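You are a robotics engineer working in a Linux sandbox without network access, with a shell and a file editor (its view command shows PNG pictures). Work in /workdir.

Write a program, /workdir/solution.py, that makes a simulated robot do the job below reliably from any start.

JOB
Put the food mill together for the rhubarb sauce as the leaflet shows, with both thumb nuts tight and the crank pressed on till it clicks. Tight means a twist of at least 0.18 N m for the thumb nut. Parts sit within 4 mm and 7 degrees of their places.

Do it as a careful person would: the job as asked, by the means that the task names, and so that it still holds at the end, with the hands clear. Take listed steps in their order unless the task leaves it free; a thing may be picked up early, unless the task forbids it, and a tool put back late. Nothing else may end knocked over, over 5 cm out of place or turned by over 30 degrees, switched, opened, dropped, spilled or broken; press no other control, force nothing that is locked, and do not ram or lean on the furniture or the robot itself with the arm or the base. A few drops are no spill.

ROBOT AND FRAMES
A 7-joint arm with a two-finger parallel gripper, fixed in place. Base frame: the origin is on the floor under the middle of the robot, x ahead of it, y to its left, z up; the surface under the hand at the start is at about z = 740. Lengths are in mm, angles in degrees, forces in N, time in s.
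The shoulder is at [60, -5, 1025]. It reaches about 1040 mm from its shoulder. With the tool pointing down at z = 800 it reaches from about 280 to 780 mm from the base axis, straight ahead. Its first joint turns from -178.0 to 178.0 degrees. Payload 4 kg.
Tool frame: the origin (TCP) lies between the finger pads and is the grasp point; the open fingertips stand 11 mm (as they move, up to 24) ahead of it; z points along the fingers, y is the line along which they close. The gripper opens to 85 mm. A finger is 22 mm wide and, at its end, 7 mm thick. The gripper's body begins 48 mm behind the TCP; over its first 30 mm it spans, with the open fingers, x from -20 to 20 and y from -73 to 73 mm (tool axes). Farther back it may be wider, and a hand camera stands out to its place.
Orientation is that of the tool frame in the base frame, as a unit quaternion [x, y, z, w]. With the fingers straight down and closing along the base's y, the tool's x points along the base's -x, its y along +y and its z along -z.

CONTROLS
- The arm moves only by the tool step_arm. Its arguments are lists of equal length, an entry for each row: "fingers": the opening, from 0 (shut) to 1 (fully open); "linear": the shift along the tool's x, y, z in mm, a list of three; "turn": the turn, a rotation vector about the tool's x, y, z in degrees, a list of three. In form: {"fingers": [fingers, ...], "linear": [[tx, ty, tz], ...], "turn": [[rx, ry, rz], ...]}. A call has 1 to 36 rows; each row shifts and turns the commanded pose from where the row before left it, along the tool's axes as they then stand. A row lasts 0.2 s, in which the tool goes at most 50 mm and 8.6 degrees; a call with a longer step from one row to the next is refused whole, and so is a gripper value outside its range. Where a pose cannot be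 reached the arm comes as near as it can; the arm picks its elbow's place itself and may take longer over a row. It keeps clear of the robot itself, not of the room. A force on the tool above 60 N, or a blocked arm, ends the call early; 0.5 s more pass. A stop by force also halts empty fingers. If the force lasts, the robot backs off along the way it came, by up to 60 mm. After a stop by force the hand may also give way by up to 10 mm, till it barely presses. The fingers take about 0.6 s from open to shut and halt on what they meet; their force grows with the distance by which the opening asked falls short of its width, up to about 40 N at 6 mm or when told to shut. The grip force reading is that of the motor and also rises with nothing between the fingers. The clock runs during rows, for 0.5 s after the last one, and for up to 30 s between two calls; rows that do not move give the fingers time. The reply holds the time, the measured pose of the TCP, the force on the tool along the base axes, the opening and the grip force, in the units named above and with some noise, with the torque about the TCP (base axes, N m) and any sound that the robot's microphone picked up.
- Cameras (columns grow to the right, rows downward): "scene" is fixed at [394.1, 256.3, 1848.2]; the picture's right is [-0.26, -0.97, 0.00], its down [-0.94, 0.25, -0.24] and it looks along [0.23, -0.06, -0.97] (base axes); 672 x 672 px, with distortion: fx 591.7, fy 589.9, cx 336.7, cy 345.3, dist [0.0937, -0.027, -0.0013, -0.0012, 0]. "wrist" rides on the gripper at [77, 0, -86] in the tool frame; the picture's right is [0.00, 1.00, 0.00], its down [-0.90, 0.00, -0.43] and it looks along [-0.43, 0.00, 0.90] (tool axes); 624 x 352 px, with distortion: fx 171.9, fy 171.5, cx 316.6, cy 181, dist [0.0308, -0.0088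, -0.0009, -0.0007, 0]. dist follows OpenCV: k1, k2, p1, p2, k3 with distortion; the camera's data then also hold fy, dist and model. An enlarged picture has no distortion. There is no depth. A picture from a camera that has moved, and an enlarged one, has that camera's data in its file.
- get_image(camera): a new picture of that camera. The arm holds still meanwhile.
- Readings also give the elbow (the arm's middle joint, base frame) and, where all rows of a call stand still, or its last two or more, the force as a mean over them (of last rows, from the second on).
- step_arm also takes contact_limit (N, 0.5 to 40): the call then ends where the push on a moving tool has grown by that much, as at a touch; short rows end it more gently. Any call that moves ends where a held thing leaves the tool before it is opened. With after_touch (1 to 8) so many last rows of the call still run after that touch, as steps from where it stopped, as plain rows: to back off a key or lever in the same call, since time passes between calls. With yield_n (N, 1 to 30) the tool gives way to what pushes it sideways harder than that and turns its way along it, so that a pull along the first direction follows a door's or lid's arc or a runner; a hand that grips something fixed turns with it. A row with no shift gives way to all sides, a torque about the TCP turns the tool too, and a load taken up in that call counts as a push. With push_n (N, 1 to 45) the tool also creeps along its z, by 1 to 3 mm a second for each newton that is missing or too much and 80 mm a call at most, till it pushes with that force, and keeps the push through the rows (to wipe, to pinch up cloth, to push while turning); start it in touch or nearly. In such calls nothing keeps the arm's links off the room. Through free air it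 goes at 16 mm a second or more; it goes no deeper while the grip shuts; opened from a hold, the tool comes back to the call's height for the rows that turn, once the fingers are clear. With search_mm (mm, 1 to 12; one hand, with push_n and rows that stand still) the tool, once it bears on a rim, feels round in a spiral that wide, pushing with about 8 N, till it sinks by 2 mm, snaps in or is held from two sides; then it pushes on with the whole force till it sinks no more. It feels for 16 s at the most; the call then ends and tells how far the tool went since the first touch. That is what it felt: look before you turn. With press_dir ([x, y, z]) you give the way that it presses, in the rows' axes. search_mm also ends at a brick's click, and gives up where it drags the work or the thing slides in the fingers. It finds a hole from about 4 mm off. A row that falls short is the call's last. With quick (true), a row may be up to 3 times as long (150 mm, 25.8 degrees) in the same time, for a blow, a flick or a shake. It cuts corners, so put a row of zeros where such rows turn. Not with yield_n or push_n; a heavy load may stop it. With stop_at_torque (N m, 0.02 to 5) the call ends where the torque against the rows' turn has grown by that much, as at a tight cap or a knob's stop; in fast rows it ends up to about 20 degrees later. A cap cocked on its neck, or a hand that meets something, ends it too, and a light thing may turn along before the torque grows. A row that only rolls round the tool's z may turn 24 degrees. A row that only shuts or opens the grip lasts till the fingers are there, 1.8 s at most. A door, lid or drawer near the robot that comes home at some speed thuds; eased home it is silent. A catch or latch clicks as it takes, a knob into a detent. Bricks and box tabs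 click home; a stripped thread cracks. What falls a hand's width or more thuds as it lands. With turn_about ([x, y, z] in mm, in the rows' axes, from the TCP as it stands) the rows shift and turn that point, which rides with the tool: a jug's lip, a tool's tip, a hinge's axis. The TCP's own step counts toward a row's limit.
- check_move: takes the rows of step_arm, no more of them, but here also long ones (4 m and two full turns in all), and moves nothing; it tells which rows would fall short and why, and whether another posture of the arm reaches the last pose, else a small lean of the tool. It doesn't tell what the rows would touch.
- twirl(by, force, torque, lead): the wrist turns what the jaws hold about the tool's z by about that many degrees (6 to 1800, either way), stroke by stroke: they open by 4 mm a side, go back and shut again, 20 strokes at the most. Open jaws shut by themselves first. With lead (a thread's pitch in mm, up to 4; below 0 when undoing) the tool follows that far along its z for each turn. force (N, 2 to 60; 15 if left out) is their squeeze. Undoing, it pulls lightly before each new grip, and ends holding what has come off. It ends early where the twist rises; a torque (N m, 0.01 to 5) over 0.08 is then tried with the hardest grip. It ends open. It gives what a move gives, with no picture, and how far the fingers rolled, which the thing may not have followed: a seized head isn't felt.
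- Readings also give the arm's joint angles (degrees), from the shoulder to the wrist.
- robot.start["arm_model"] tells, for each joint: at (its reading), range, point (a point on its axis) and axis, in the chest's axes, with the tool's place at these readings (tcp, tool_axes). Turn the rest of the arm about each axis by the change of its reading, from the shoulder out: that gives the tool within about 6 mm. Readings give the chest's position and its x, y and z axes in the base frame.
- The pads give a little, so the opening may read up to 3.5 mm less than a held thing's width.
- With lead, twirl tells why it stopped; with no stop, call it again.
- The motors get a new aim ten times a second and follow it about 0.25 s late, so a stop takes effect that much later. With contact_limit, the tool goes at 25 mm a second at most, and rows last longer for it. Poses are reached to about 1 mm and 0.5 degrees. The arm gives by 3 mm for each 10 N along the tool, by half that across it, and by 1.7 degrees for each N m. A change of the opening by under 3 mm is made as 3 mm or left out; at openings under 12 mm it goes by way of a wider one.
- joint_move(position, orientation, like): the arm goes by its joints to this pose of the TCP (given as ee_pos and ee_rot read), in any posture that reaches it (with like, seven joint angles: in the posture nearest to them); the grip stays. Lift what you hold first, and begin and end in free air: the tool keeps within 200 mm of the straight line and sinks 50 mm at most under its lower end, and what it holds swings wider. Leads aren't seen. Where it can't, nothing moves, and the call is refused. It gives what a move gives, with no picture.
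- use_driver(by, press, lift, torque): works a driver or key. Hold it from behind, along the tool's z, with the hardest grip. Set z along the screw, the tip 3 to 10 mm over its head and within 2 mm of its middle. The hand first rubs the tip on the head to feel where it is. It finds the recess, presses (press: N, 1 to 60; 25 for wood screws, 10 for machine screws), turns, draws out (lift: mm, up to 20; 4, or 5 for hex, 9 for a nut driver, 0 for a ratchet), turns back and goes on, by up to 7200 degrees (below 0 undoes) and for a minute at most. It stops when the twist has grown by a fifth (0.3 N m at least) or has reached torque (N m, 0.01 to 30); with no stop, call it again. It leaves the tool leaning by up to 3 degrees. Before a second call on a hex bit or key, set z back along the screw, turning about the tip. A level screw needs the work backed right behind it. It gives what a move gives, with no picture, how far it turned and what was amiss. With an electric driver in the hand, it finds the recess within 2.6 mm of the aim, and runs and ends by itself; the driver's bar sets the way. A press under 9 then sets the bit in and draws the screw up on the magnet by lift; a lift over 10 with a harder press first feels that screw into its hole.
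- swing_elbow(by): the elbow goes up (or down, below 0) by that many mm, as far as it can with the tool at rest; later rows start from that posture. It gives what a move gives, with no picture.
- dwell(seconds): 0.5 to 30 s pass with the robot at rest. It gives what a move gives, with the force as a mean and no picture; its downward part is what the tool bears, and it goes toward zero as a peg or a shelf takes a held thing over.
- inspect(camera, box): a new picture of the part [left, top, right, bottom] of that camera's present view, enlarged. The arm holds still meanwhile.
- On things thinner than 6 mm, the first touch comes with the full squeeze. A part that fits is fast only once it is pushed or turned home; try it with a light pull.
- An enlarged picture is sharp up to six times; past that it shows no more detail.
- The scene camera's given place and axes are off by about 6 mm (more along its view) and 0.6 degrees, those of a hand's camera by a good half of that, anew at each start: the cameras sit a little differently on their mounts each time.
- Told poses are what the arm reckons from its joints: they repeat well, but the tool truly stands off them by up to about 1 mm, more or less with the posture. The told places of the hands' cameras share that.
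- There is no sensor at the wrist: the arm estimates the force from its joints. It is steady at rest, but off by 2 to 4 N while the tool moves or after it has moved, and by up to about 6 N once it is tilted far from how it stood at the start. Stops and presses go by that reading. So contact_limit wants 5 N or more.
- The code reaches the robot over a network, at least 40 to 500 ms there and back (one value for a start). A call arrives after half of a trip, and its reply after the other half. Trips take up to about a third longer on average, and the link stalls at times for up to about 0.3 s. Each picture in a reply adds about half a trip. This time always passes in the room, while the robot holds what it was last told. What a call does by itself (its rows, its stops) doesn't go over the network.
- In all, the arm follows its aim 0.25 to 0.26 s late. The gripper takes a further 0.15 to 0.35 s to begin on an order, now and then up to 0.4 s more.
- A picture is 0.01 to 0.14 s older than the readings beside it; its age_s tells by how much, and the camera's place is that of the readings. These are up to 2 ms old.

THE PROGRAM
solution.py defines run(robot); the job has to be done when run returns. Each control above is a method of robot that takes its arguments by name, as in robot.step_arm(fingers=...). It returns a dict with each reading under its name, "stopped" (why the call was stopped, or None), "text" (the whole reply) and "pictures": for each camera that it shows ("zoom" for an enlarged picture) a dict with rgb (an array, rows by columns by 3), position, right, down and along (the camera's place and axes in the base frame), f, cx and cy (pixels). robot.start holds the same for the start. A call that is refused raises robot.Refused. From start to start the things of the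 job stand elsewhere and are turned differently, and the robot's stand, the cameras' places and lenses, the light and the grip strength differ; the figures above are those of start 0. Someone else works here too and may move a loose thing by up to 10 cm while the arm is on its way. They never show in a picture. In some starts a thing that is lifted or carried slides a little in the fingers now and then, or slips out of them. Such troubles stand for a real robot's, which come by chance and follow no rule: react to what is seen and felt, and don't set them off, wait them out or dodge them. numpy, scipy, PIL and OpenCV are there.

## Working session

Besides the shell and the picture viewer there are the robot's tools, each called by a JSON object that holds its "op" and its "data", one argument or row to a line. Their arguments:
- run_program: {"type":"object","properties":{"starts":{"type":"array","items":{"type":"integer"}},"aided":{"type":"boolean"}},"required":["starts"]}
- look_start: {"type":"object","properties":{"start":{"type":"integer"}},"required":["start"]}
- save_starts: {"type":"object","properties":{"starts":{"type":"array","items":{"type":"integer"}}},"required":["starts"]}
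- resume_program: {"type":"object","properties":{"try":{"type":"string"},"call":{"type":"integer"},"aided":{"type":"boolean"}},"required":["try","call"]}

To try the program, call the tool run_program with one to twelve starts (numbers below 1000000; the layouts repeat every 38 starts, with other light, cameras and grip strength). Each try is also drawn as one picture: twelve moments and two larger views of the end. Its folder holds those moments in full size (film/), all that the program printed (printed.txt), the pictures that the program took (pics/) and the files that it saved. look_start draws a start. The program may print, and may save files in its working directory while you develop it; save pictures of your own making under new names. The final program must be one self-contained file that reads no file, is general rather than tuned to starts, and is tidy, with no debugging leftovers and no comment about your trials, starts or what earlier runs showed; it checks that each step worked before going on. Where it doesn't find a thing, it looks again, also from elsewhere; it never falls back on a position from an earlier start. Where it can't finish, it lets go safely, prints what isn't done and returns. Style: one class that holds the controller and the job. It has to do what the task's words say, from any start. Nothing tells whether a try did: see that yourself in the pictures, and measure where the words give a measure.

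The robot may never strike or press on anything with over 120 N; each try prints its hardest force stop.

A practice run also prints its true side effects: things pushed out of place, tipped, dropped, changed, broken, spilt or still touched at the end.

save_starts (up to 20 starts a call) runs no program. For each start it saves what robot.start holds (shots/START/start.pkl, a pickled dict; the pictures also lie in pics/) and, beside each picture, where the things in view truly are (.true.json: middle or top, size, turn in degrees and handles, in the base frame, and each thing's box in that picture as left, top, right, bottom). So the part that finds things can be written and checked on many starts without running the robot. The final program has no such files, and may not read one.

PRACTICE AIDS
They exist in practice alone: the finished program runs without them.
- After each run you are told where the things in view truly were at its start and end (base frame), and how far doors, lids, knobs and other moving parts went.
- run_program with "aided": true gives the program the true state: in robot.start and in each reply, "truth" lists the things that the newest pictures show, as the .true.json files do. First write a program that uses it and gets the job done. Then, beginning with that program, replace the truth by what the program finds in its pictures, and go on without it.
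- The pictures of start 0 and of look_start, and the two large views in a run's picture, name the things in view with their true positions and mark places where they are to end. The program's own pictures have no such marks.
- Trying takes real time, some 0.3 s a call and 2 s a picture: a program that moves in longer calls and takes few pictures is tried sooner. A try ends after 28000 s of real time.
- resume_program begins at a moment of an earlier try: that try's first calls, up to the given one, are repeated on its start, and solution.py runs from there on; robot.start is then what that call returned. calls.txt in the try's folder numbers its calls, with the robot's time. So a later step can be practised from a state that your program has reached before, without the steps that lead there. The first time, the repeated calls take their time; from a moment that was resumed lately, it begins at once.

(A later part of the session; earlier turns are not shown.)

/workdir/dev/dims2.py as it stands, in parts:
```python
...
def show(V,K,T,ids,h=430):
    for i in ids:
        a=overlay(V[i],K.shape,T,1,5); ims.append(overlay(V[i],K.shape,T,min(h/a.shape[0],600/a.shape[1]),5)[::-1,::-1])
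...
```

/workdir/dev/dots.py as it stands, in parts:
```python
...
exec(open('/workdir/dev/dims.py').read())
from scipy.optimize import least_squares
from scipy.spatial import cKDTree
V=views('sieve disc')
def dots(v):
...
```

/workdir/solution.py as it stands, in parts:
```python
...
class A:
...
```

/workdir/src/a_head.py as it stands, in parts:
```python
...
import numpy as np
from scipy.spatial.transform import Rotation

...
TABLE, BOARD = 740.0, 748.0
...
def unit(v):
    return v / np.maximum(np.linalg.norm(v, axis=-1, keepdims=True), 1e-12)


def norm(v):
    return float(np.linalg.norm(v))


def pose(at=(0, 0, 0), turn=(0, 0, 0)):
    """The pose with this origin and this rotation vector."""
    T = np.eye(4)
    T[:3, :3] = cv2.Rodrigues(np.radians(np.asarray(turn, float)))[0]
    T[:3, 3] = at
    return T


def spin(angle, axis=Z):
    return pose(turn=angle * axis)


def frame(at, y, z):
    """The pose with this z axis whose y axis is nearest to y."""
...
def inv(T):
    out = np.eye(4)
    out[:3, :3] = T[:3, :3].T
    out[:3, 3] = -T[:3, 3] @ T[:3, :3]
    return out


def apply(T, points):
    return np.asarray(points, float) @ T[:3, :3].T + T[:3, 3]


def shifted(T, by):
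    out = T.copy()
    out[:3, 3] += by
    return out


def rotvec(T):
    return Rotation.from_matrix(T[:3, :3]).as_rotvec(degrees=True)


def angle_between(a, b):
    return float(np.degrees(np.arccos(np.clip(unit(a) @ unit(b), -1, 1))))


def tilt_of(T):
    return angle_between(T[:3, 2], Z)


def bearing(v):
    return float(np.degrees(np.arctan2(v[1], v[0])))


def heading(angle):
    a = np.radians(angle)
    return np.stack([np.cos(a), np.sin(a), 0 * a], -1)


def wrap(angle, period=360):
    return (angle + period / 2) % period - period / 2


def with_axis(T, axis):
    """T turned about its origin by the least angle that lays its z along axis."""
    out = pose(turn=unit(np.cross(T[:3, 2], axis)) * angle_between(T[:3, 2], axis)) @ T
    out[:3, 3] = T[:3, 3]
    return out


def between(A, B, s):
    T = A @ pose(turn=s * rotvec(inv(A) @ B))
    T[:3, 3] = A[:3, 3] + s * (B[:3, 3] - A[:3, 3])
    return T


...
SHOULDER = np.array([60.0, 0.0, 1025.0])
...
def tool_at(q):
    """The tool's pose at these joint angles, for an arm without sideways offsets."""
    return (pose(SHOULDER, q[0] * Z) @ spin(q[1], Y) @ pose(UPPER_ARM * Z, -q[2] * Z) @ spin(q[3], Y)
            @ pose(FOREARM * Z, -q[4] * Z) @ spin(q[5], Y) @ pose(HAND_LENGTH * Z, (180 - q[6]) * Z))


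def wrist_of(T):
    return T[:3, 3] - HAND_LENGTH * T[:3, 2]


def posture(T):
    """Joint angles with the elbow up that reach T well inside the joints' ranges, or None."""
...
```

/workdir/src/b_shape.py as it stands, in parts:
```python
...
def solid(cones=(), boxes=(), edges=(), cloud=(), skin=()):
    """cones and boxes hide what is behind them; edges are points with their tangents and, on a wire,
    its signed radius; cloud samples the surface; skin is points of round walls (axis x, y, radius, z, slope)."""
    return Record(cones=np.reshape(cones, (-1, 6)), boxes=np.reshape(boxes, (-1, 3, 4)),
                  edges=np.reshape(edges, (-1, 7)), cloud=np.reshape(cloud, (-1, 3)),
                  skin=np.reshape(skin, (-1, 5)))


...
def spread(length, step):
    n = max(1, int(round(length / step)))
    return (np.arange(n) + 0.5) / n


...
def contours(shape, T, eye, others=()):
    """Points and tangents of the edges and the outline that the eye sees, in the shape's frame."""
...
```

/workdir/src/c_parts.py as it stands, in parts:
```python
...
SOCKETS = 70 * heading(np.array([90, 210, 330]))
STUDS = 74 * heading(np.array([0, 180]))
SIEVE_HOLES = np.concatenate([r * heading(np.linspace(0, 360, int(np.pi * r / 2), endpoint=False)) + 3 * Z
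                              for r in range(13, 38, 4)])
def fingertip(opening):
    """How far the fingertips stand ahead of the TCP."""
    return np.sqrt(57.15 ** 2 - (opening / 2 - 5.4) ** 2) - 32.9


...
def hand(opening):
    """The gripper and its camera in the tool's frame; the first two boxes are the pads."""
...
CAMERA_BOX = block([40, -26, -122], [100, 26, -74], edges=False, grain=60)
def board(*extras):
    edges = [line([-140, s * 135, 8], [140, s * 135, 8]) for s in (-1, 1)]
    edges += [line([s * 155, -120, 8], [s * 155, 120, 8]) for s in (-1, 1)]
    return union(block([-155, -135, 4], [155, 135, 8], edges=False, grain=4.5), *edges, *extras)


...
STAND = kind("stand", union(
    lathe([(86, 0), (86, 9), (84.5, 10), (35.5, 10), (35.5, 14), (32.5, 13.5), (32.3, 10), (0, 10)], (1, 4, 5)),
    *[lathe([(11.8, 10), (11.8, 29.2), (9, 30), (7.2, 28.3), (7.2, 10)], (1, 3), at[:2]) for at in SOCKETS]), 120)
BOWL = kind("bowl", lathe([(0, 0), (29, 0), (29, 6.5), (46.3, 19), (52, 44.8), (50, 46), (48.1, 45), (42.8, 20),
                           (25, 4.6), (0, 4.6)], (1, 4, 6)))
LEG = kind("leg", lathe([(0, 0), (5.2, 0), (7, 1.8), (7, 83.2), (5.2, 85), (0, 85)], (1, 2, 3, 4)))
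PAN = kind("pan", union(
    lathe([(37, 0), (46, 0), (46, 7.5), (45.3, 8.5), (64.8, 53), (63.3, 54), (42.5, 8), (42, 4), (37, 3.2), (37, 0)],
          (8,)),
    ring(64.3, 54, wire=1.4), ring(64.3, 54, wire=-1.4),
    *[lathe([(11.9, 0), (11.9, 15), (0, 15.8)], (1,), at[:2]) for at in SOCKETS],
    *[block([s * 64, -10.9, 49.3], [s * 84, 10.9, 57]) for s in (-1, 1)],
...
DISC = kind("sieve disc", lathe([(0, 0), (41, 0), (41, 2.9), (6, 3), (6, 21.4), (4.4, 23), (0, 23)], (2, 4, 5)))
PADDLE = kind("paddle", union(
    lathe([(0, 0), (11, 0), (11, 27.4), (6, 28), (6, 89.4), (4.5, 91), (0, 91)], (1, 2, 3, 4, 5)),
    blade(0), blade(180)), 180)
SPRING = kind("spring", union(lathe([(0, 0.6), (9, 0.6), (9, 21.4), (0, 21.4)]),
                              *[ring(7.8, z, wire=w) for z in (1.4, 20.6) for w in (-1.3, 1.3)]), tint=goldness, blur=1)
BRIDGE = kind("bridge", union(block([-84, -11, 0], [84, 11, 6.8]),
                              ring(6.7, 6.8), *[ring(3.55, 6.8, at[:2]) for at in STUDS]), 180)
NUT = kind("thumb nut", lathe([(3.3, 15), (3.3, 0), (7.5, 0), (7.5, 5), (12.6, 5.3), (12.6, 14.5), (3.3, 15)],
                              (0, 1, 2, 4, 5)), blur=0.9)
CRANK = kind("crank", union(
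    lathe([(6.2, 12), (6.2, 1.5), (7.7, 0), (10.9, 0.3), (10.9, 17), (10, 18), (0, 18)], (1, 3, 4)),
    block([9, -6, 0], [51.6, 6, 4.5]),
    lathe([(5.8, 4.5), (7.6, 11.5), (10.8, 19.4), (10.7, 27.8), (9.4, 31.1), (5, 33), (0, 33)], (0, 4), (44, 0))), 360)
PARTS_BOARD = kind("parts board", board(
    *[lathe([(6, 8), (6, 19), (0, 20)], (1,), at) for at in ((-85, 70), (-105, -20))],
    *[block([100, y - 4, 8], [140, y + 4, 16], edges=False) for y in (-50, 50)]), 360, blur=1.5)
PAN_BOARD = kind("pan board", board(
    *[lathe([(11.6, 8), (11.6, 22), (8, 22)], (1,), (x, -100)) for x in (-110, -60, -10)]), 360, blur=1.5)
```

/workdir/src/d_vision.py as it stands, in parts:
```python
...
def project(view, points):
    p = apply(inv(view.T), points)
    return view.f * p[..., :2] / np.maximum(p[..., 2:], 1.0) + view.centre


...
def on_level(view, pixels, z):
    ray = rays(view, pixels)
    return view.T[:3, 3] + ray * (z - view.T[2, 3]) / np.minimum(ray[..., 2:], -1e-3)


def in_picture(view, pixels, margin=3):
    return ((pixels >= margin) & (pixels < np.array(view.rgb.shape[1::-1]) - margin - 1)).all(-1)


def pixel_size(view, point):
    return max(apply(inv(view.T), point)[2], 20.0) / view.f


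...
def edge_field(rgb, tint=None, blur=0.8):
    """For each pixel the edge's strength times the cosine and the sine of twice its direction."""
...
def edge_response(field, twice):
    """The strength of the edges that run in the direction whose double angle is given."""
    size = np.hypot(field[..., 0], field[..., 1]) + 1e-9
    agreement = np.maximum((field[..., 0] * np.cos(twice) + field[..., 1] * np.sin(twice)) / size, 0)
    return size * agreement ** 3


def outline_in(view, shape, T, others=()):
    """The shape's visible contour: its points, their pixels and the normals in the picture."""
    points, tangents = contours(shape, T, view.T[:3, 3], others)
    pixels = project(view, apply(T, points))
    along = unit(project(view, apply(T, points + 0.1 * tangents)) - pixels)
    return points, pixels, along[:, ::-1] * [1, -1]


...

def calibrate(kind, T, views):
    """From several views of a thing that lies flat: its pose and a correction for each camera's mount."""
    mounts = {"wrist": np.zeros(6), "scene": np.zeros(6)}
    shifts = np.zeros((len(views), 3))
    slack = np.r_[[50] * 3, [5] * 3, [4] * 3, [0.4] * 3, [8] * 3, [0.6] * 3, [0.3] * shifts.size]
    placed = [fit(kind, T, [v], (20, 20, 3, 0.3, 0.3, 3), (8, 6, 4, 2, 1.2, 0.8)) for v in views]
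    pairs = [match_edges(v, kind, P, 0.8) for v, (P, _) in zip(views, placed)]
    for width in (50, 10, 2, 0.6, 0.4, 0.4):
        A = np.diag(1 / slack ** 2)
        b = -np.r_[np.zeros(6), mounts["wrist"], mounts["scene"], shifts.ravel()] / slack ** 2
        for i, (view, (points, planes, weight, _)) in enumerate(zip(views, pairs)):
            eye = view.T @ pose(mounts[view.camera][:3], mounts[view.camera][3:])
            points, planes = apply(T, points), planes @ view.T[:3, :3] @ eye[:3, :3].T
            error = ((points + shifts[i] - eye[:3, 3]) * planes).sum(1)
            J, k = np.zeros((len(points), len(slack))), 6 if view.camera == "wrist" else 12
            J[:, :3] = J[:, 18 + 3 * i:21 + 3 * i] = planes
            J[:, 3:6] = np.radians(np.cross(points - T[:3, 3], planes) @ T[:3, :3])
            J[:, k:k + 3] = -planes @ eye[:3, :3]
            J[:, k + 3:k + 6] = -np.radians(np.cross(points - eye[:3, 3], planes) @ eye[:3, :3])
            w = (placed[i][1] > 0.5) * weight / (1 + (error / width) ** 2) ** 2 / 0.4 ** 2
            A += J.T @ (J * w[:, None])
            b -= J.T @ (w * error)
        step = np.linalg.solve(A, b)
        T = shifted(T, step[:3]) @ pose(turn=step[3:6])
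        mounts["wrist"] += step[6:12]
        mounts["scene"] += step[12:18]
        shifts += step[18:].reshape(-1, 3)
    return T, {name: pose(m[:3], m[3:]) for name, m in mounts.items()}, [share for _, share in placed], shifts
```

View /workdir/pics/a.png

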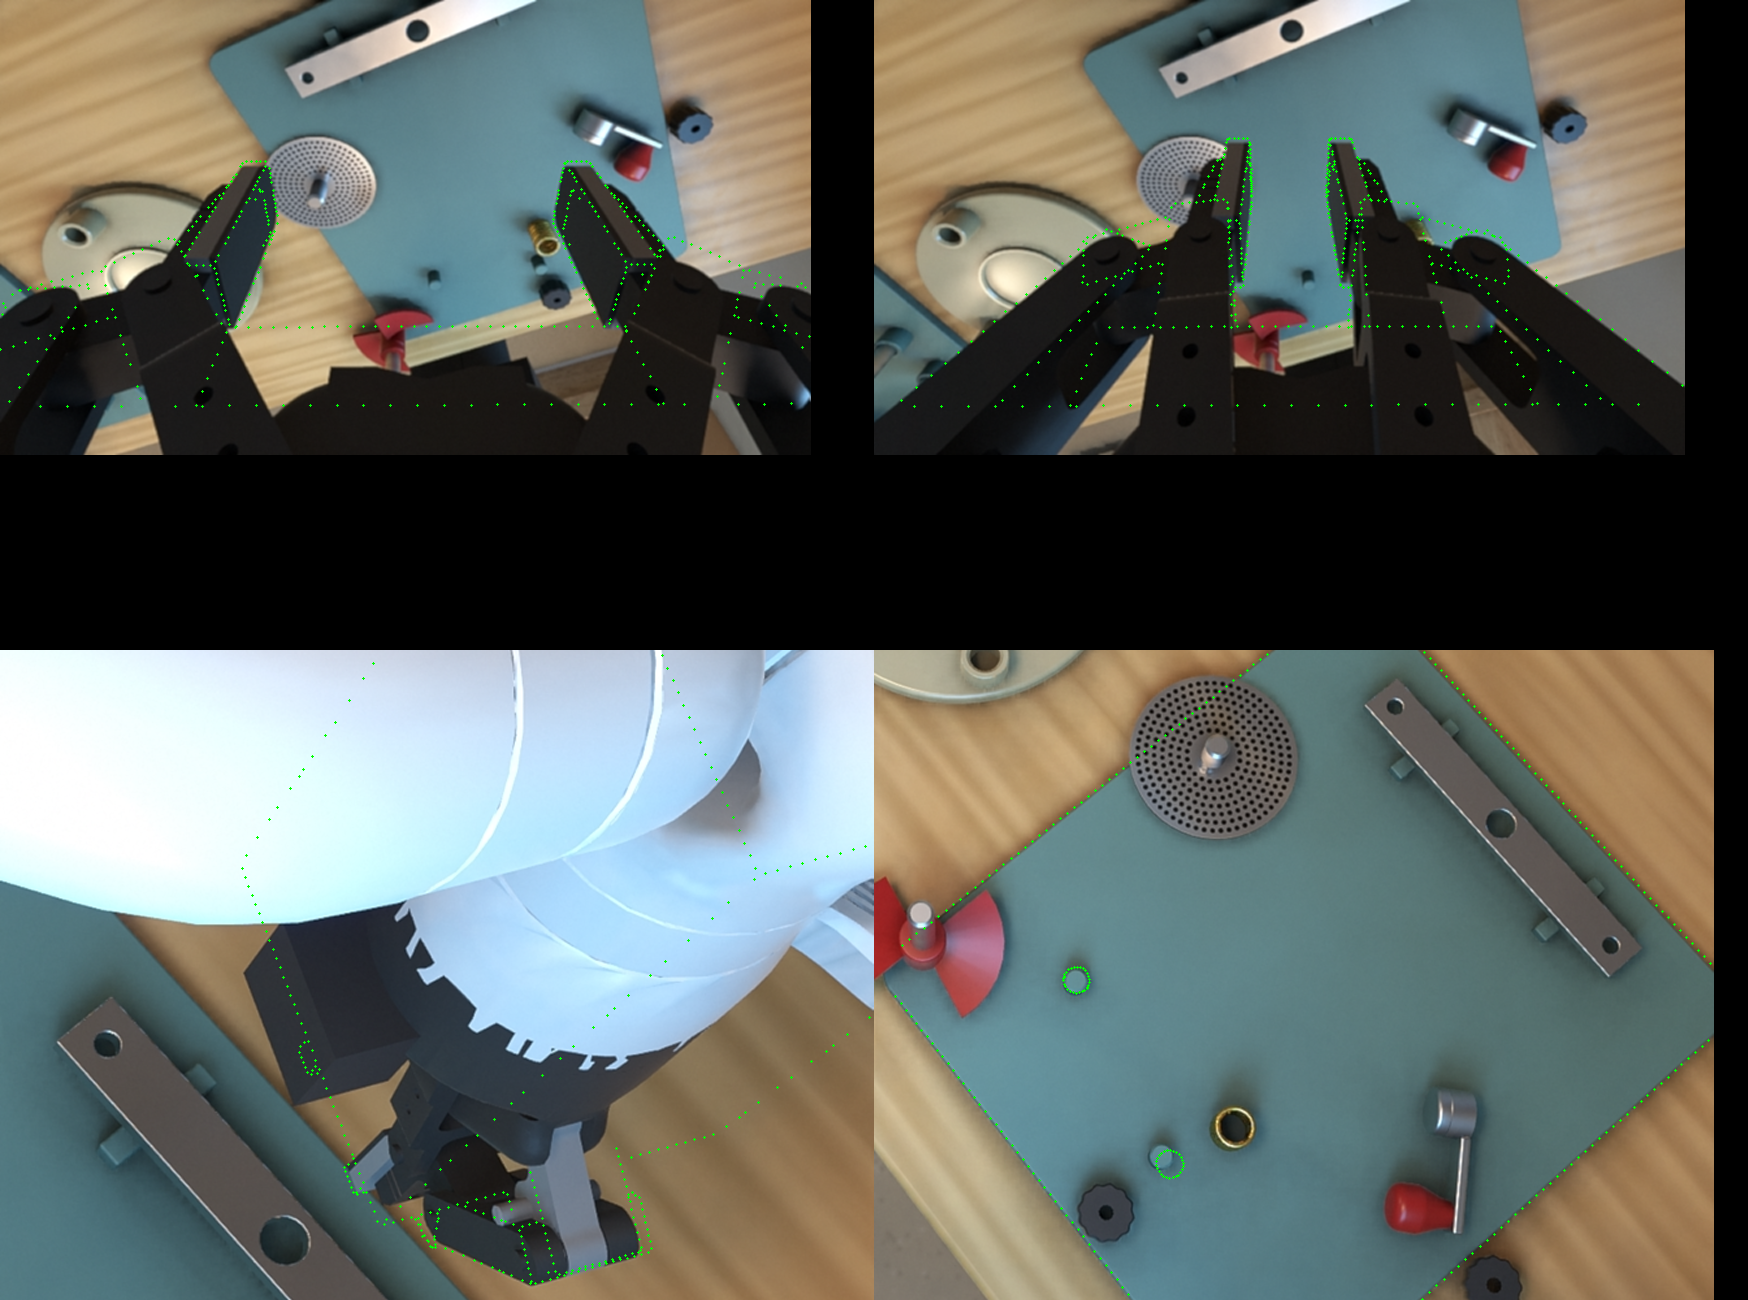

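```bash
cd /workdir; sed -i 's/(-105, -20)/(-105, -15)/' src/c_parts.py
python3 - <<'E'
s=open('src/d_vision.py').read()
s=s[:s.index('def calibrate(')]
s+='''def distinct(kind, fits, count):
    """The best of the (pose, share) pairs, leaving out those that repeat a better one."""
    kept = []
    for T, share in sorted(fits, key=lambda pair: -pair[1]):
        if len(kept) < count and all(max(np.divide(mismatch(kind, T, other), (3, 10))) > 1 for other, _ in kept):
            kept.append((T, share))
    return kept


def mismatch(kind, A, B):
    """The distance and the angle between two poses of a part, its symmetry allowed for."""
    D = inv(B) @ A
    tilt = min(tilt_of(D), 180 - tilt_of(D)) if kind is LEG or kind is SPRING else tilt_of(D)
    twist = wrap(bearing(with_axis(D, Z)[:3, 0]), kind.period) if kind.period else 0
    return norm(apply(D, kind.middle) - kind.middle), float(np.hypot(tilt, twist))


def recognise(kind, view, point, turns, window):
    """Tries the part in each of the turns within window of the point; gives the best (pose, share) pairs."""
    grain = 0.35 + kind.radius / 110
    scale = pixel_size(view, point) / grain
    source = kind.tint(view.rgb) if kind.tint else view.rgb
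    small = Record(T=view.T, f=view.f * scale, centre=(view.centre + 0.5) * scale - 0.5,
                   rgb=cv2.resize(source, None, fx=scale, fy=scale, interpolation=cv2.INTER_AREA))
    field, n = edge_field(small.rgb, np.float32 if kind.tint else None), int(window / grain)
    maps = [edge_response(field, 2 * np.pi * k / 12) for k in range(12)]
    maps = [cv2.GaussianBlur(cv2.dilate(m / (m + 0.05), np.ones((3, 3))), (0, 0), 0.9) for m in maps]
    windows = np.lib.stride_tricks.sliding_window_view(np.pad(maps, ((0, 0), (n, n), (n, n))), (2 * n + 1,) * 2, (1, 2))
    trials = []
    for turn in turns:
        T = shifted(turn @ pose(-kind.middle), point)
        _, pixels, normals = outline_in(small, kind.shape, T)
        keep = in_picture(small, pixels, 0)
        u, v = np.round(pixels[keep]).astype(int).T
        bins = np.round(np.arctan2(normals[keep, 1], normals[keep, 0]) * 12 / np.pi).astype(int) % 12
        score = windows[bins, v, u].sum(0) / (len(pixels) + 10)
        row, column = np.unravel_index(score.argmax(), score.shape)
        middle = on_level(small, project(small, point) + [column - n, row - n], point[2])
        trials.append((shifted(T, middle - point), score.max()))
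    slack = (5, 5, 2) + ((8, 8, 8) if max(map(tilt_of, turns)) > 1 else (0.3, 0.3, 8))
    best = sorted(trials, key=lambda pair: -pair[1])[:80]
    return distinct(kind, [fit(kind, T, [view], slack) for T, _ in distinct(kind, best, 10)], 5)


def sieve_holes(view, T):
    """The pixels of the sieve's holes in a view, and where they lie on the disc if its pose is T."""
    per_mm = 1 / pixel_size(view, T[:3, 3])
    grey = np.log(view.rgb.astype(np.float32).mean(2) + 15)
    depth = cv2.morphologyEx(grey, cv2.MORPH_BLACKHAT, np.ones((int(3.6 * per_mm) | 1,) * 2))
    dark = depth > np.maximum(0.25, 0.55 * cv2.dilate(depth, np.ones((int(3 * per_mm) | 1,) * 2)))
    _, _, stats, pixels = cv2.connectedComponentsWithStats(dark.astype(np.uint8))
    local = Record(T=inv(T) @ view.T, f=view.f, centre=view.centre)
    area = stats[:, 4] / (np.pi * (1.2 * per_mm) ** 2 * unit(local.T[:3, 3])[2])
    places = on_level(local, pixels, 3)[:, :2]
    keep = (area > 0.4) & (area < 1.5) & (np.linalg.norm(places, axis=1) < 40)
    return pixels[keep], places[keep]


def calibrate(views, T):
    """From several views of the sieve disc near T: its pose and a correction for each camera's mount."""
    sightings = []
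    for view in views:
        P = recognise(DISC, view, apply(T, DISC.middle), [pose(turn=rotvec(T))], 26)[0][0]
        P = fit(DISC, P, [view], (5, 5, 10, 3, 3, 0.01))[0]
        pixels, places = sieve_holes(view, P)
        if len(places) < 100:
            continue
        tree = cKDTree(places)
        yaws = np.arange(0, 360, 0.5) if not sightings else sightings[0].yaw + np.arange(-3, 3, 0.25)
        yaw = max(yaws, key=lambda a: np.exp(-tree.query(apply(spin(a), SIEVE_HOLES)[:, :2])[0] ** 2).sum())
        holes = expected = apply(spin(yaw), SIEVE_HOLES)[:, :2]
        for limit in (1.5, 1.0, 0.5, 0.3):
            miss, index = tree.query(expected)
            near = miss < limit
            if near.sum() < 0.7 * len(places):
                break
            expected = cv2.perspectiveTransform(holes[None], cv2.findHomography(holes[near], places[index[near]])[0])[0]
        else:
            sightings.append(Record(view=view, yaw=yaw, holes=SIEVE_HOLES[near], pixels=pixels[index[near]]))
    if sum(s.view.camera == "wrist" for s in sightings) < 5:
        return None

    def unpack(x):
        disc, wrist, scene = (pose(*part) for part in x[:18].reshape(3, 2, 3))
        return T @ spin(sightings[0].yaw) @ disc, {"wrist": wrist, "scene": scene}

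    def errors(x):
        disc, mounts = unpack(x)
        out = [x[6:18] / np.repeat([4, 0.4, 7, 0.6], 3), x[18:] / 0.25]
        for s, shift in zip(sightings, x[18:].reshape(-1, 3)):
            eye = Record(T=s.view.T @ mounts[s.view.camera], f=s.view.f, centre=s.view.centre)
            out.append(((project(eye, apply(disc, s.holes) + shift) - s.pixels) / 0.4).ravel())
        return np.concatenate(out)

    result = least_squares(errors, np.zeros(18 + 3 * len(sightings)))
    return unpack(result.x) if np.abs(result.x[18:]).max() < 1.2 and result.fun.std() < 2 else None
'''
open('src/d_vision.py','w').write(s)
s=open('src/a_head.py').read()
s=s.replace("from scipy.spatial.transform","from scipy.optimize import least_squares\nfrom scipy.spatial import cKDTree\nfrom scipy.spatial.transform")
open('src/a_head.py','w').write(s)
E
cat > src/e_grips.py <<'E'


# ---------------------------------------------------------------- how parts rest and how they are held

def leanings(most, step):
    """Turns that spread the z axis evenly up to most from the upright."""
    return [spin(tilt, heading(a)) for tilt in np.arange(0, most + 1, step)
            for a in 360 * spread(360 * np.sin(np.radians(tilt)), step)]


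def rest_turns(kind):
    """The ways in which a part may lie on the table, on a board or across a board's edge."""
    if kind is CRANK:
        return [spin(yaw) @ spin(pitch, Y) @ spin(roll, X) for yaw in range(0, 360, 8) for pitch in (-10, 0, 10)
                for roll in (0, -20, 20, -60, 60, -80, 80, -100, 100)]
    if kind is PADDLE:
        return [lean @ spin(yaw) for lean in leanings(36, 6) for yaw in range(0, 180, 12)]
    if kind is NUT:
        return leanings(180, 12)
    if kind is SPRING:
        return leanings(90, 10)
    if kind is DISC:
        return leanings(16, 4)
    return [spin(yaw) for yaw in np.arange(0, kind.period or 1, 2)]


def grip(at, width, azimuth, pitch, bite, cost=0.0, wall=0.0):
    """A hold on the point at of a part, the fingertips going bite beyond it.  The fingers close across
    azimuth; the tool is pitched about that line and, on a sloping wall, laid along it."""
    G = spin(azimuth) @ spin(180 + wall, X) @ spin(pitch, Y) @ pose((bite - fingertip(width)) * Z)
    return Record(G=shifted(G, at), width=width, pitch=pitch, bite=bite, cost=cost + 0.5 * abs(pitch))


def rim_grips(radius, z, wall, width, bite, bearings):
    return [grip(radius * heading(a) + z * Z, width, a - side * 90, pitch, bite, abs(pitch), -side * wall)
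            for a in bearings for side in (1, -1) for pitch in (0, -10, 10, -20, 20)]


def stem_grips(at, width, bites, most_pitch, azimuths=range(0, 360, 10)):
    return [grip(at, width, a, pitch, bite, 6 * rank) for a in azimuths
            for pitch in range(-most_pitch, most_pitch + 1, 5) for rank, bite in enumerate(bites)]


def fitting_grips(kind):
    """The holds with which a part can go into the mill."""
    if kind is BOWL:
        return rim_grips(48.1, 36, 12.2, 4, 11, range(0, 360, 10))
    if kind is PAN:
        return rim_grips(59.3, 43.5, 24, 3, 14, [a for a in range(0, 360, 5) if 30 <= a % 180 <= 150])
    if kind is BRIDGE:
        return stem_grips(3.4 * Z, 22, (7, 5), 25, (0, 180))
    if kind is CRANK:
        return stem_grips(10 * Z, 22, (7, 5), 25, (0, 180))
    height, width, bites, pitch = {"leg": (72, 14, (12, 6), 30), "sieve disc": (14, 12, (9, 7, 5), 25),
                                   "paddle": (78, 12, (12,), 30), "spring": (13, 18, (8, 5), 25),
                                   "thumb nut": (10, 25, (6, 4), 20)}[kind.name]
    return stem_grips(height * Z, width, bites, pitch)


def righting_grips(kind):
    """The holds with which a part that lies on its side can be stood up."""
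    if kind is CRANK:
        return stem_grips([44, 0, 24], 21.5, (7, 5, 3), 75, (0, 180))
    if kind is NUT:
        return stem_grips(10 * Z, 25, (5, 3.5, 2), 75)
    if kind is SPRING:
        return stem_grips(14 * Z, 18, (6, 4, 2), 75)
    return []
E
cat > src/g_mill.py <<'E'


# ---------------------------------------------------------------- the controller and the job

class FoodMill:
    """Finds the parts, plans holds and paths, and assembles the mill.  A step that goes wrong raises
    RuntimeError; it is then begun anew from what the cameras show."""

    def __init__(self, robot):
        self.robot, self.reply = robot, robot.start
        self.aim, self.asked_opening = self.tool, 85.0
        self.lenses = robot.start["pictures"]
        self.wrist_mount = inv(self.tool) @ self.camera_pose(self.lenses["wrist"])
        self.corrections = {"wrist": np.eye(4), "scene": np.eye(4)}
        self.things, self.done = [], []
        self.held, self.in_hand = None, None
        self.wall, self.leaflet = -370.0, np.zeros((0, 3))

    # ------------------------------------------------------------ moving

    @property
    def tool(self):
        return pose(self.reply["ee_pos"], Rotation.from_quat(self.reply["ee_rot"]).as_rotvec(degrees=True))

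    @property
    def opening(self):
        return float(np.clip(self.reply["width"], 0, 85))

    def note(self, reply, aim):
        """Takes in the reply to a move that was to end at aim; tells why it stopped early, if it did."""
        self.reply = reply
        self.aim = self.tool if reply["stopped"] or aim is None else aim
        return reply["stopped"]

    def follow(self, poses, **options):
        """One row for each pose."""
        for first in range(0, len(poses), 36):
            chunk = poses[first:first + 36]
            steps = [inv(A) @ B for A, B in zip([self.aim] + chunk, chunk)]
            stopped = self.note(self.robot.step_arm(
                fingers=[self.asked_opening / 85] * len(steps), linear=[D[:3, 3].round(4).tolist() for D in steps],
                turn=[rotvec(D).round(4).tolist() for D in steps], **options), chunk[-1])
            if stopped:
                return stopped
        return None

    def glide(self, goal, speed=100.0, **options):
        """Goes straight to the goal at speed mm a second."""
        D = inv(self.aim) @ goal
        n = int(max(norm(D[:3, 3]) / (0.2 * speed), norm(rotvec(D)) / 8)) + 1
        return self.follow([between(self.aim, goal, (i + 1) / n) for i in range(n)], **options)

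    def set_fingers(self, opening):
        self.asked_opening = float(opening)
        self.follow([self.aim] * 2)

    def obstacles(self, without=None):
        clouds = [apply(t.T, t.kind.shape.cloud) for t in self.things if t is not without and t is not self.held]
        return cKDTree(np.concatenate(clouds + [self.leaflet, np.zeros((1, 3))]))

    def clearance(self, T, opening, obstacles, load=None):
        """The least gap, up to 25, between the room and the hand at T with the points load in it."""
        gripper = hand(round(opening))
        corners = apply(T, np.r_[gripper.cloud, CAMERA_BOX.cloud])
        gap = min(25, corners[:, 2].min() - TABLE, corners[:, 1].min() - self.wall, wrist_of(T)[1] - 70 - self.wall)
        points = apply(inv(T), obstacles.data)
        points = points[(np.abs(points - [30, 0, -130]) < [95, 100, 180]).all(1)]
        gap = min(gap, box_gap(np.r_[gripper.boxes, CAMERA_BOX.boxes], points))
        if load is not None:
            points = apply(T, load)
            gap = min(gap, points[:, 2].min() - TABLE, obstacles.query(points, distance_upper_bound=25)[0].min())
        return gap

    @staticmethod
    def raised(T, level):
        """T lifted to the level, and drawn in toward the shoulder as far as that takes."""
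        T = shifted(T, max(level - T[2, 3], 0) * Z)
        for _ in range(40):
            span = wrist_of(T) - SHOULDER
            if posture(T) is not None or norm(span[:2]) < 300:
                break
            T = shifted(T, -8 * unit(span * [1, 1, 0]))
        return T

    def route(self, goal):
        """Poses that lead to the goal through free air when the joints go evenly from one to the next."""
        obstacles = self.obstacles()
        load = apply(self.in_hand, self.held.kind.shape.cloud[::3]) if self.held else None
        ends = [(T[:3, 3], self.clearance(T, self.opening, obstacles, load)) for T in (self.tool, goal)]

        def free(A, qa, B, qb):
            offset = A[:3, 3] - tool_at(qa)[:3, 3]
            for s in spread(max(np.abs(qb - qa).max() * 3, norm(B[:3, 3] - A[:3, 3])), 14):
                T = shifted(tool_at(qa + s * (qb - qa)), (1 - s) * offset)
                need = min(22, *[gap - 3 + 0.15 * norm(T[:3, 3] - at) for at, gap in ends])
                if self.clearance(T, self.opening, obstacles, load) < need:
                    return False
            return True

        for level in (0, 880, 940, 1000, 1060, 1120, 1180):
            path = [self.raised(T, level) for T in (self.tool, goal) if T[2, 3] < level - 10] + [goal]
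            stops = [(self.tool, np.array(self.reply["joint angles"]))] + [(T, posture(T)) for T in path]
            if all(q is not None for _, q in stops) and all(free(*a, *b) for a, b in zip(stops, stops[1:])):
                return path
        raise RuntimeError("no free way for the hand")

    def travel(self, goal):
        for T in self.route(goal):
            try:
                stopped = self.note(self.robot.joint_move(
                    position=T[:3, 3].tolist(), orientation=Rotation.from_matrix(T[:3, :3]).as_quat().tolist(),
                    like=posture(T).tolist()), T)
            except self.robot.Refused:
                stopped = self.glide(T)
            if stopped:
                raise RuntimeError(stopped)
        self.note(self.robot.dwell(seconds=0.5), self.aim)

    def park(self):
        """Takes the arm out of the scene camera's way."""
        self.travel(pose([40, 340, 1060], 95 * Z) @ spin(180, X))

    # ------------------------------------------------------------ looking

    @staticmethod
    def camera_pose(picture):
        return frame(picture["position"], picture["down"], picture["along"])

    def eye(self, camera, tool=None):
        told = (self.camera_pose(self.lenses[camera]) if camera == "scene"
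                else (self.tool if tool is None else tool) @ self.wrist_mount)
        return told @ self.corrections[camera]

    def zoom(self, camera, points, margin):
        """An enlarged view of the points with a margin round them; None if they are out of sight."""
        lens = self.lenses[camera]
        local = apply(inv(self.eye(camera)), np.reshape(points, (-1, 3)))
        flat = np.clip(local / np.maximum(local[:, 2:], 20), -2, 2) * [1, 1, 0] + Z
        matrix = np.array([[lens["f"], 0, lens["cx"]], [0, lens.get("fy", lens["f"]), lens["cy"]], Z])
        pixels = cv2.projectPoints(flat, 0 * Z, 0 * Z, matrix, np.array(lens.get("dist", [0] * 5), float))[0][:, 0]
        pad, size = margin * lens["f"] / max(local[:, 2].mean(), 20), lens["rgb"].shape[1::-1]
        low, high = np.clip(pixels.min(0) - pad, 0, size), np.clip(pixels.max(0) + pad, 0, size)
        if (high - low).min() < 12:
            return None
        picture = self.robot.inspect(camera=camera, box=[int(v) for v in (*low, *high)])["pictures"]["zoom"]
        return Record(rgb=picture["rgb"], T=self.camera_pose(picture) @ self.corrections[camera], f=picture["f"],
                      centre=np.array([picture["cx"], picture["cy"]]), camera=camera, fields={},
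                      doubt=0.25 if camera == "wrist" else 1.5, others=[(hand(round(self.opening)), self.tool)])

    def screens(self, part, eye, tool):
        """The things that may stand between the eye and the part, with their poses."""
        middle, out = apply(part.T, part.kind.middle), []
        for thing in self.things:
            T = tool @ self.in_hand if thing is self.held else thing.T
            aside = norm(np.cross(apply(T, thing.kind.middle) - middle, unit(eye - middle)))
            if thing is not part and thing.kind.radius < 150 and aside < thing.kind.radius + part.kind.radius:
                out.append((thing.kind.shape, T))
        return out

    def view_of(self, part, camera="wrist", margin=12):
        least = (45 if camera == "scene" else 30) - part.kind.radius
        view = self.zoom(camera, apply(part.T, part.kind.shape.cloud[::5]), max(margin, least))
        if view:
            view.others += self.screens(part, view.T[:3, 3], self.tool)
        return view

    def outlook(self, part, earlier):
        """A pose of the hand that shows much of the part, from another side than the earlier views."""
        kind, obstacles = part.kind, self.obstacles()
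        middle = apply(part.T, kind.middle)
        load = apply(self.in_hand, self.held.kind.shape.cloud[::3]) if self.held else None
        base = pose(middle, bearing(middle - SHOULDER) * Z)
        ahead, options = 85 + 0.9 * kind.radius + (2 * self.held.kind.radius if self.held else 0), []
        for lean, roll, aside in itertools.product((0, 15, 30, 45), range(-135, 136, 45), (-0.4, 0, 0.4)):
            T = base @ spin(-lean, Y) @ spin(roll) @ spin(180, X) @ pose([-45 - 50 * bool(self.held), aside * ahead, -ahead])
            q = posture(T)
            if q is not None:
                sight = self.eye("wrist", T)[:3, 3] - middle
                apart = min([angle_between(sight, v.T[:3, 3] - middle) for v in earlier], default=35)
                options.append((0.5 * lean + np.abs(q - self.reply["joint angles"]).max() / 8 + 3 * max(32 - apart, 0)
                                + abs(angle_between(sight, Z) - 20), T))
        best = (np.inf, None)
        for cost, T in sorted(options, key=lambda option: option[0]):
            if cost < best[0] and self.clearance(T, self.opening, obstacles, load) > 20:
                eye = self.eye("wrist", T)[:3, 3]
                seen = len(contours(kind.shape, part.T, eye, self.screens(part, eye, T))[0])
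                cost += 100 * (1 - seen / len(contours(kind.shape, part.T, eye)[0]))
                best = min(best, (cost, T), key=lambda option: option[0])
        if best[1] is None:
            raise RuntimeError(f"no place from which to look at the {kind.name}")
        return best[1]

    def measure(self, part, guesses=(), slack=(10,) * 6):
        """Fixes the part's pose from two views of the hand's camera; tells whether it is there."""
        views = []
        for _ in range(2):
            self.travel(self.outlook(part, views))
            views.append(self.view_of(part))
        part.views = views + [v for v in part.views if v.camera == "scene"]
        T, share = max((fit(part.kind, T, part.views, slack, reaches) for T in guesses or [part.T]
                        for reaches in ((6, 5, 4, 3, 2, 1.2, 0.8), (2, 1.5, 1, 0.8))), key=lambda pair: pair[1])
        if share > 0.5:
            part.T = T
        return share > 0.5

    def calibrate_cameras(self):
        """Works out how the cameras sit on their mounts, with the sieve's holes as the target."""
        disc = self.spot(DISC)
        middle, obstacles = apply(disc.T, DISC.middle), self.obstacles()
        base, views = pose(middle, bearing(middle - SHOULDER) * Z), list(disc.views)
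        for roll, lean, at in ((135, 0, (20, 0, 90)), (70, 30, (40, 0, 130)), (45, 0, (20, 50, 200)),
                               (-45, 0, (20, 0, 90)), (-70, 30, (40, 0, 130)), (-135, 0, (20, -50, 160))):
            poses = [base @ spin(-lean - more, Y) @ spin(roll) @ spin(180, X) @ pose(np.negative(at))
                     for more in (0, -10, 10, 20, 30)]
            poses = [T for T in poses if posture(T) is not None and self.clearance(T, self.opening, obstacles) > 20]
            if poses:
                self.travel(poses[0])
                views.append(self.view_of(disc, margin=22))
        result = calibrate(views, disc.T)
        if result is None:
            raise RuntimeError("the views of the sieve disc do not agree")
        disc.T, self.corrections = result

    def check_hold(self):
        """Makes sure that the part is in the fingers, and measures how it sits there."""
        part = self.held
        if self.opening < part.grip.width - 5 or self.opening < 0.3:
            raise RuntimeError(f"the {part.kind.name} is not in the fingers")
        part.T = self.tool @ self.in_hand
        view, pads = self.view_of(part), self.tool @ pose(14 * Z)
        view.doubt = 0.01
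        slack = (3, 1, 3, 4, 6, 3) if part.kind is BOWL or part.kind is PAN else (3, 0.3, 3, 1, 6, 1)
        starts = [pads @ pose(slide * Z, swing * Y) @ inv(pads) @ part.T
                  for slide, swing in ((0, 0), (4, 0), (8, 0), (0, -8), (0, 8))]
        fits = [fit(part.kind, T, [view], slack, (3, 2, 1.2, 0.8, 0.5), part.T, pads) for T in starts]
        T, share = max(fits, key=lambda pair: pair[1] + 0.02 * (pair is fits[0]))
        if share < 0.5:
            raise RuntimeError(f"the {part.kind.name} does not sit in the fingers as it should")
        part.T, self.in_hand = T, inv(self.tool) @ T

    def check_mill(self, base):
        """Looks from where the hand is whether the mill still stands where it stood."""
        view = self.view_of(base)
        view.doubt = 0.01
        T, share = fit(base.kind, base.T, [view], (5, 5, 0.2, 0.05, 0.05, 3), (5, 3, 2, 1.2, 0.8))
        if share < 0.45:
            raise RuntimeError("the mill is not where it was")
        if max(mismatch(base.kind, T, base.T)) > 0.8:
            self.move_mill(T @ inv(base.T))

    def move_mill(self, D):
        for thing in self.things:
            if thing.fitted:
                thing.T = D @ thing.T

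    def fitted(self, kind):
        return [t for t in self.things if t.kind is kind and t.fitted]

    # ------------------------------------------------------------ taking and setting down

    def ease(self, T, opening, retreat, obstacles, gap):
        """The cost of working with the hand at T and leaving by retreat; inf where it cannot."""
        poses = [shifted(T, s * retreat) for s in (0, 0.25, 0.5, 1)]
        postures = [posture(P) for P in poses]
        if any(q is None for q in postures) or np.abs(postures[0] - postures[-1]).max() > 40:
            return np.inf
        room = min(self.clearance(P, opening, obstacles) for P in poses)
        if room < gap:
            return np.inf
        stretch = max(norm(wrist_of(P) - SHOULDER) for P in poses)
        return (max(stretch - 705, 0) + 4 * max(3 - room, 0) + max(abs(postures[0][6]) - 110, 0) / 5
                + max(30 - postures[0][5], 0))

    def plan_hold(self, part, grips, goals, rise):
        """The easiest (grip, index of the goal) that takes the part where it lies to one of the goals."""
        kind, obstacles, placings = part.kind, self.obstacles(part), {}

        def lean(T):
            return (180 - tilt_of(T)) ** 2 / 60

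        def placing(g):
            best = (np.inf, None)
            G = g.G if kind.period else spin(-bearing(g.G[:3, 1])) @ g.G
            key = G.round(1).astype(np.float32).__add__(0).tobytes()
            for i, goal in enumerate(() if key in placings else goals):
                if lean(goal @ G) < best[0] - 1:
                    cost = lean(goal @ G) + self.ease(goal @ G, g.width + 12, rise * Z, obstacles, 0.8)
                    best = min(best, (cost, i), key=lambda option: option[0])
            return placings.setdefault(key, best) + (G,)

        best = (np.inf, None, None, None)
        for g in sorted(grips, key=lambda g: g.cost + lean(part.T @ g.G) + lean(goals[0] @ g.G)):
            T = part.T @ g.G
            if g.cost + lean(T) + lean(goals[0] @ g.G) >= best[0] - 1:
                break
            if tilt_of(T) < 100 or box_gap(hand(round(g.width + 6)).boxes, apply(inv(g.G), kind.shape.cloud)) < 1.2:
                continue
            cost = g.cost + lean(T) + self.ease(T, g.width + 13, -45 * T[:3, 2], obstacles, 1.2)
            if cost < best[0]:
                extra, index, G = placing(g)
                best = min(best, (cost + extra, g, index, G), key=lambda option: option[0])
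        _, g, index, G = best
        if g is None:
            return None
        part.T = part.T @ g.G @ inv(G)
        return Record(**vars(g) | {"G": G, "goal": index})

    def take(self, part, grip):
        kind = part.kind
        self.set_fingers(grip.width + 13)
        self.travel(part.T @ grip.G @ pose(-45 * Z))
        view = self.view_of(part)
        T = fit(kind, part.T, [view] + part.views, (5,) * 6, (1.5, 1, 0.8))[0]
        view.doubt = 0.01
        T, share = fit(kind, T, [view], (1, 1, 0.2, 0.05, 0.05, 0.05), (1.2, 0.8))
        if share < 0.5:
            raise RuntimeError(f"the {kind.name} is no longer where it was")
        part.T = T
        if self.glide(T @ grip.G, 25, contact_limit=10):
            raise RuntimeError(f"the fingers met something on their way to the {kind.name}")
        in_hand = inv(self.tool) @ T
        self.set_fingers(0)
        self.held, self.in_hand, part.grip, part.views = part, in_hand, grip, []
        self.glide(shifted(self.aim, 18 * Z), 40)
        self.glide(self.raised(self.aim, self.aim[2, 3] + 25))
        self.check_hold()

    def let_go(self):
        part = self.held
        part.T = self.tool @ self.in_hand
        self.set_fingers(part.grip.width + 12)
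        self.held = None
        if part.kind is BOWL or part.kind is PAN:
            self.glide(self.aim @ pose(-45 * Z), 60)
        else:
            self.glide(self.raised(self.aim, self.aim[2, 3] + 30), 60)
            self.glide(self.aim @ pose(-40 * Z))

    def free_spots(self, part):
        """Upright poses for the part on the boards, well away from edges and other things."""
        points = self.obstacles(part).data
        clutter = cKDTree(points[points[:, 2] > BOARD + 2, :2])
        spots = np.concatenate([apply(t.T, [[x, y, 8] for x in range(-100, 101, 25) for y in range(-80, 81, 20)])
                                for t in self.things if t.kind is PARTS_BOARD or t.kind is PAN_BOARD])
        room = clutter.query(spots[:, :2])[0]
        cost = (np.abs(np.linalg.norm((spots - SHOULDER)[:, :2], axis=1) - 540) / 4 - np.minimum(room, 110)
                + np.linalg.norm(spots - part.T[:3, 3], axis=1) / 20)
        chosen = []
        for i in np.argsort(cost):
            if room[i] > part.kind.radius + 25 and all(norm(spots[i] - other) > 90 for other in chosen):
                chosen.append(spots[i])
        return [pose(spot, yaw * Z) @ pose(part.kind.middle * [-1, -1, 0])
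                for spot in chosen[:3] for yaw in range(0, 360, 20)]

    def stand_up(self, part):
        """Sets a part that lies or leans upright on a board."""
        spots = self.free_spots(part)
        grip = self.plan_hold(part, righting_grips(part.kind), spots, 40)
        if grip is None:
            raise RuntimeError(f"no way to take hold of the {part.kind.name}")
        self.take(part, grip)
        spot = spots[grip.goal]
        self.travel(shifted(spot, 35 * Z) @ inv(self.in_hand))
        self.check_hold()
        self.glide(shifted(spot, 5 * Z) @ inv(self.in_hand), 25, contact_limit=8)
        self.glide(shifted(spot, -0.8 * Z) @ inv(self.in_hand), 6, contact_limit=6)
        self.let_go()

    # ------------------------------------------------------------ the job

    def install(self, kind, places, base, entry, push=10):
        """Fits one part.  places() gives the poses that it may take on the part base; it begins to
        engage entry above them and goes home under push newtons."""
        part = self.locate(kind)
        for _ in range(3):
            grip = self.plan_hold(part, fitting_grips(kind), places(), entry + 22) if tilt_of(part.T) < 55 else None
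            if grip:
                break
            self.stand_up(part)
            if not self.measure(part):
                raise RuntimeError(f"the {kind.name} did not stay upright")
        else:
            raise RuntimeError(f"no way to take hold of the {kind.name}")
        self.take(part, grip)

        def over(height):
            return places()[grip.goal] @ pose(height * Z) @ inv(self.in_hand)

        self.travel(over(entry + 20))
        self.check_mill(base)
        self.check_hold()
        self.glide(over(entry + 3), 25, contact_limit=8)
        self.glide(over(entry - 6), 6, contact_limit=8)
        if kind is NUT:
            return part
        self.glide(over(4), 20, contact_limit=push)
        self.glide(over(-2), 6, contact_limit=push)
        self.let_go()
        self.measure(part)
        print(kind.name, "off by", mismatch(kind, part.T, places()[grip.goal]), (inv(places()[grip.goal]) @ part.T)[:3, 3])
        part.fitted = True
        return part
E
cat >> src/b_shape.py <<'E'


def box_gap(boxes, points):
    """The least distance from the boxes to the points; below 0 if a point is inside."""
    if not len(points):
        return np.inf
    half = 1 / np.linalg.norm(boxes[..., :3], axis=2, keepdims=True)
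    out = (np.abs(boxes[..., :3] @ points.T + boxes[..., 3:]) - 1) * half
    return float((np.sqrt(np.square(np.maximum(out, 0)).sum(1)) + np.minimum(out.max(1), 0)).min())
E
cat > dev/tail.py <<'E'

# ======== dev harness
import pickle,time,os,sys
np.set_printoptions(suppress=True,precision=2,linewidth=200)
KINDS={k.name:k for k in (STAND,BOWL,LEG,PAN,DISC,PADDLE,SPRING,BRIDGE,NUT,CRANK,PARTS_BOARD,PAN_BOARD)}
T0=time.time()
def P6(T): return np.r_[T[:3,3],rotvec(T)]
class Spy:
    def __init__(s,r): s.r=r; s.n=0; s.start=r.start; s.Refused=r.Refused; s.truth=r.start.get('truth',[])
    def __getattr__(s,name):
        def f(**k):
            who=[x for x in (sys._getframe(i).f_code.co_name for i in (1,2,3)) if x not in('follow','glide')][0]
            try: o=getattr(s.r,name)(**k)
            except s.Refused as e: print('  #REFUSED',name,e); raise
            s.n+=1
            if 'truth' in o: s.truth=o['truth']
            if name not in('inspect','dwell','get_image','check_move'):
                ex=[l for l in o['text'].split('\n') if not l.startswith(('clock','ee_','contact_f','ft_t','width','gripper_f','joint','elbow','chest'))]
                print(f"  #{s.n} {who} t{o['clock']:.0f} p{o['ee_pos']} F{o['contact_force']} M{o['ft_torque']} w{o['width']} g{o['gripper_force']}",{a:b for a,b in k.items() if not isinstance(b,list)} or '',ex or '')
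            return o
        return f
_fit=fit
FITS=[]
def fit(kind,T,views,*a,**k):
    r=_fit(kind,T,views,*a,**k); FITS.append((kind,T,views,r)); del FITS[:-30]; return r
def draw(v,kind,T):
    im=v.rgb[:,:,::-1].copy(); _,px,_=outline_in(v,kind.shape,T,v.others)
    for u in px: cv2.circle(im,(int(u[0]*8),int(u[1]*8)),5,(0,255,0),-1,cv2.LINE_AA,3)
    return im
class Dev(FoodMill):
    def __init__(s,robot):
        super().__init__(Spy(robot)); os.makedirs('v',exist_ok=True)
    def report(s,tag,last=False):
        if not FITS: return
        kind,T0_,views,(T,share)=FITS[-1] if last else max(FITS,key=lambda f:f[3][1])
        print(f'@{s.robot.n} {tag} {kind.name} share {share:.2f} at',apply(T,kind.middle),f'tilt {tilt_of(T):.1f} yaw {bearing(T[:3,0]):.1f} moved',np.array(mismatch(kind,T,FITS[0][1])),f'rt {time.time()-T0:.0f}')
        for i,v in enumerate(views[:2]): cv2.imwrite(f'v/{s.robot.n:04d}_{tag}_{kind.name[-4:].strip()}{i}.jpg',draw(v,kind,T))
        pickle.dump((kind.name,FITS[0][1],T,s.tool,[Record(**vars(v)|dict(fields={},rgb=cv2.imencode('.png',v.rgb)[1],others=[(solid(o.cones,o.boxes),P) for o,P in v.others])) for v in views]),open(f'v/{s.robot.n:04d}_{tag}.pkl','wb'))
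    def save(s,tag):
        d={k:v for k,v in vars(s).items() if k not in('robot','reply','things','held')}
        d['things']=[Record(**vars(t)|dict(kind=t.kind.name,views=[])) for t in s.things]; d['held']=[i for i,t in enumerate(s.things) if t is s.held]
        pickle.dump(d,open(f'state_{s.robot.n}.pkl','wb')); print(f'== {tag} call {s.robot.n} rt {time.time()-T0:.0f}')
    def load(s,f):
        d=pickle.load(open(f,'rb')); vars(s).update(d); s.robot.n=int(f.split('_')[-1][:-4])
        for t in s.things: t.kind=KINDS[t.kind]
        s.held=s.things[d['held'][0]] if d['held'] else None
def _wrap(name,last):
    def f(s,*a,**k):
        if name=='check_hold' and sys._getframe(1).f_code.co_name=='take': s.report('pre',True)
        FITS.clear()
        try: return getattr(FoodMill,name)(s,*a,**k)
        finally:
            s.report(name.replace('check_',''),last); FITS.clear()
            if name=='check_hold' and s.held: print('   in hand vs plan',P6(pose(-14*Z)@s.in_hand@s.held.grip.G@pose(14*Z)),'pitch',s.held.grip.pitch,'bite',s.held.grip.bite)
    setattr(Dev,name,f)
for _n,_l in (('measure',0),('check_hold',0),('check_mill',0),('take',1)): _wrap(_n,_l)
E
cat > dev/exp1.py <<'E'
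class Aided(Dev):
    def spot(s,kind):
        part=[t for t in s.things if t.kind is kind and not t.fitted][0]; return part
    def locate(s,kind):
        part=s.spot(kind); assert s.measure(part,part.guesses); return part
    def seed(s,w):
        s.things=[]
        for t in s.robot.start['truth']:
            k=[k for n,k in KINDS.items() if t['name'].endswith(n)]
            if not k: continue
            k=k[0]; c=np.array(t['centre'])
            if 'board' in k.name:
                s.things.append(Record(kind=k,T=pose([*c[:2],740],(t['yaw']+90)*Z),fitted=False,views=[])); s.wall=c[1]-300; continue
            if k is PAN: c=c-9*heading(t['yaw']+90)
            p=Record(kind=k,T=pose(c-k.middle),fitted=k is STAND,views=[])
            if w<20 or k is DISC:
                v=s.zoom('scene',c,k.radius+30); r=recognise(k,v,c,rest_turns(k),w); p.T=r[0][0]; p.views=[v]; p.guesses=[T for T,_ in r]
                print(k.name,apply(p.T,k.middle)-c,t['tilt'],[(round(tilt_of(T)),round(x,2)) for T,x in r],round(time.time()-T0))
            s.things.append(p)
def run(robot):
    m=Aided(robot); m.park(); m.seed(25); m.calibrate_cameras(); print({k:P6(v) for k,v in m.corrections.items()},m.spot(DISC).T[:3,3])
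    m.park(); m.seed(10)
    stand=m.fitted(STAND)[0]; m.measure(stand,slack=(10,10,1,.1,.1,5)); m.save('stand')
    rnd=lambda T:[T@spin(a) for a in range(0,360,15)]
    m.install(BOWL,lambda:rnd(stand.T@pose(10*Z)),stand,12); m.save('bowl')
    for at in SOCKETS: m.install(LEG,lambda:rnd(stand.T@pose(at+10*Z)),stand,20); m.save('leg')
    pan=m.install(PAN,lambda:[stand.T@pose(84*Z,a*Z) for a in (0,120,240)],stand,11); m.save('pan')
    disc=m.install(DISC,lambda:rnd(pan.T@pose(4*Z)),pan,50); m.save('disc')
    pad=m.install(PADDLE,lambda:[pan.T@pose(7*Z,a*Z) for a in (0,180)],pan,50); m.save('paddle')
    m.install(SPRING,lambda:rnd(pad.T@pose(28*Z)),pan,63); m.save('spring')
    m.install(BRIDGE,lambda:[pan.T@pose(57*Z,a*Z) for a in (0,180)],pan,41); m.save('bridge')
    m.install(NUT,lambda:rnd(pan.T@pose(STUDS[0]+64*Z)),pan,8); m.save('nut')
E
cat src/*.py dev/tail.py dev/exp1.py > solution.py; python3 -c "import solution"
```

```text
(no output)
```

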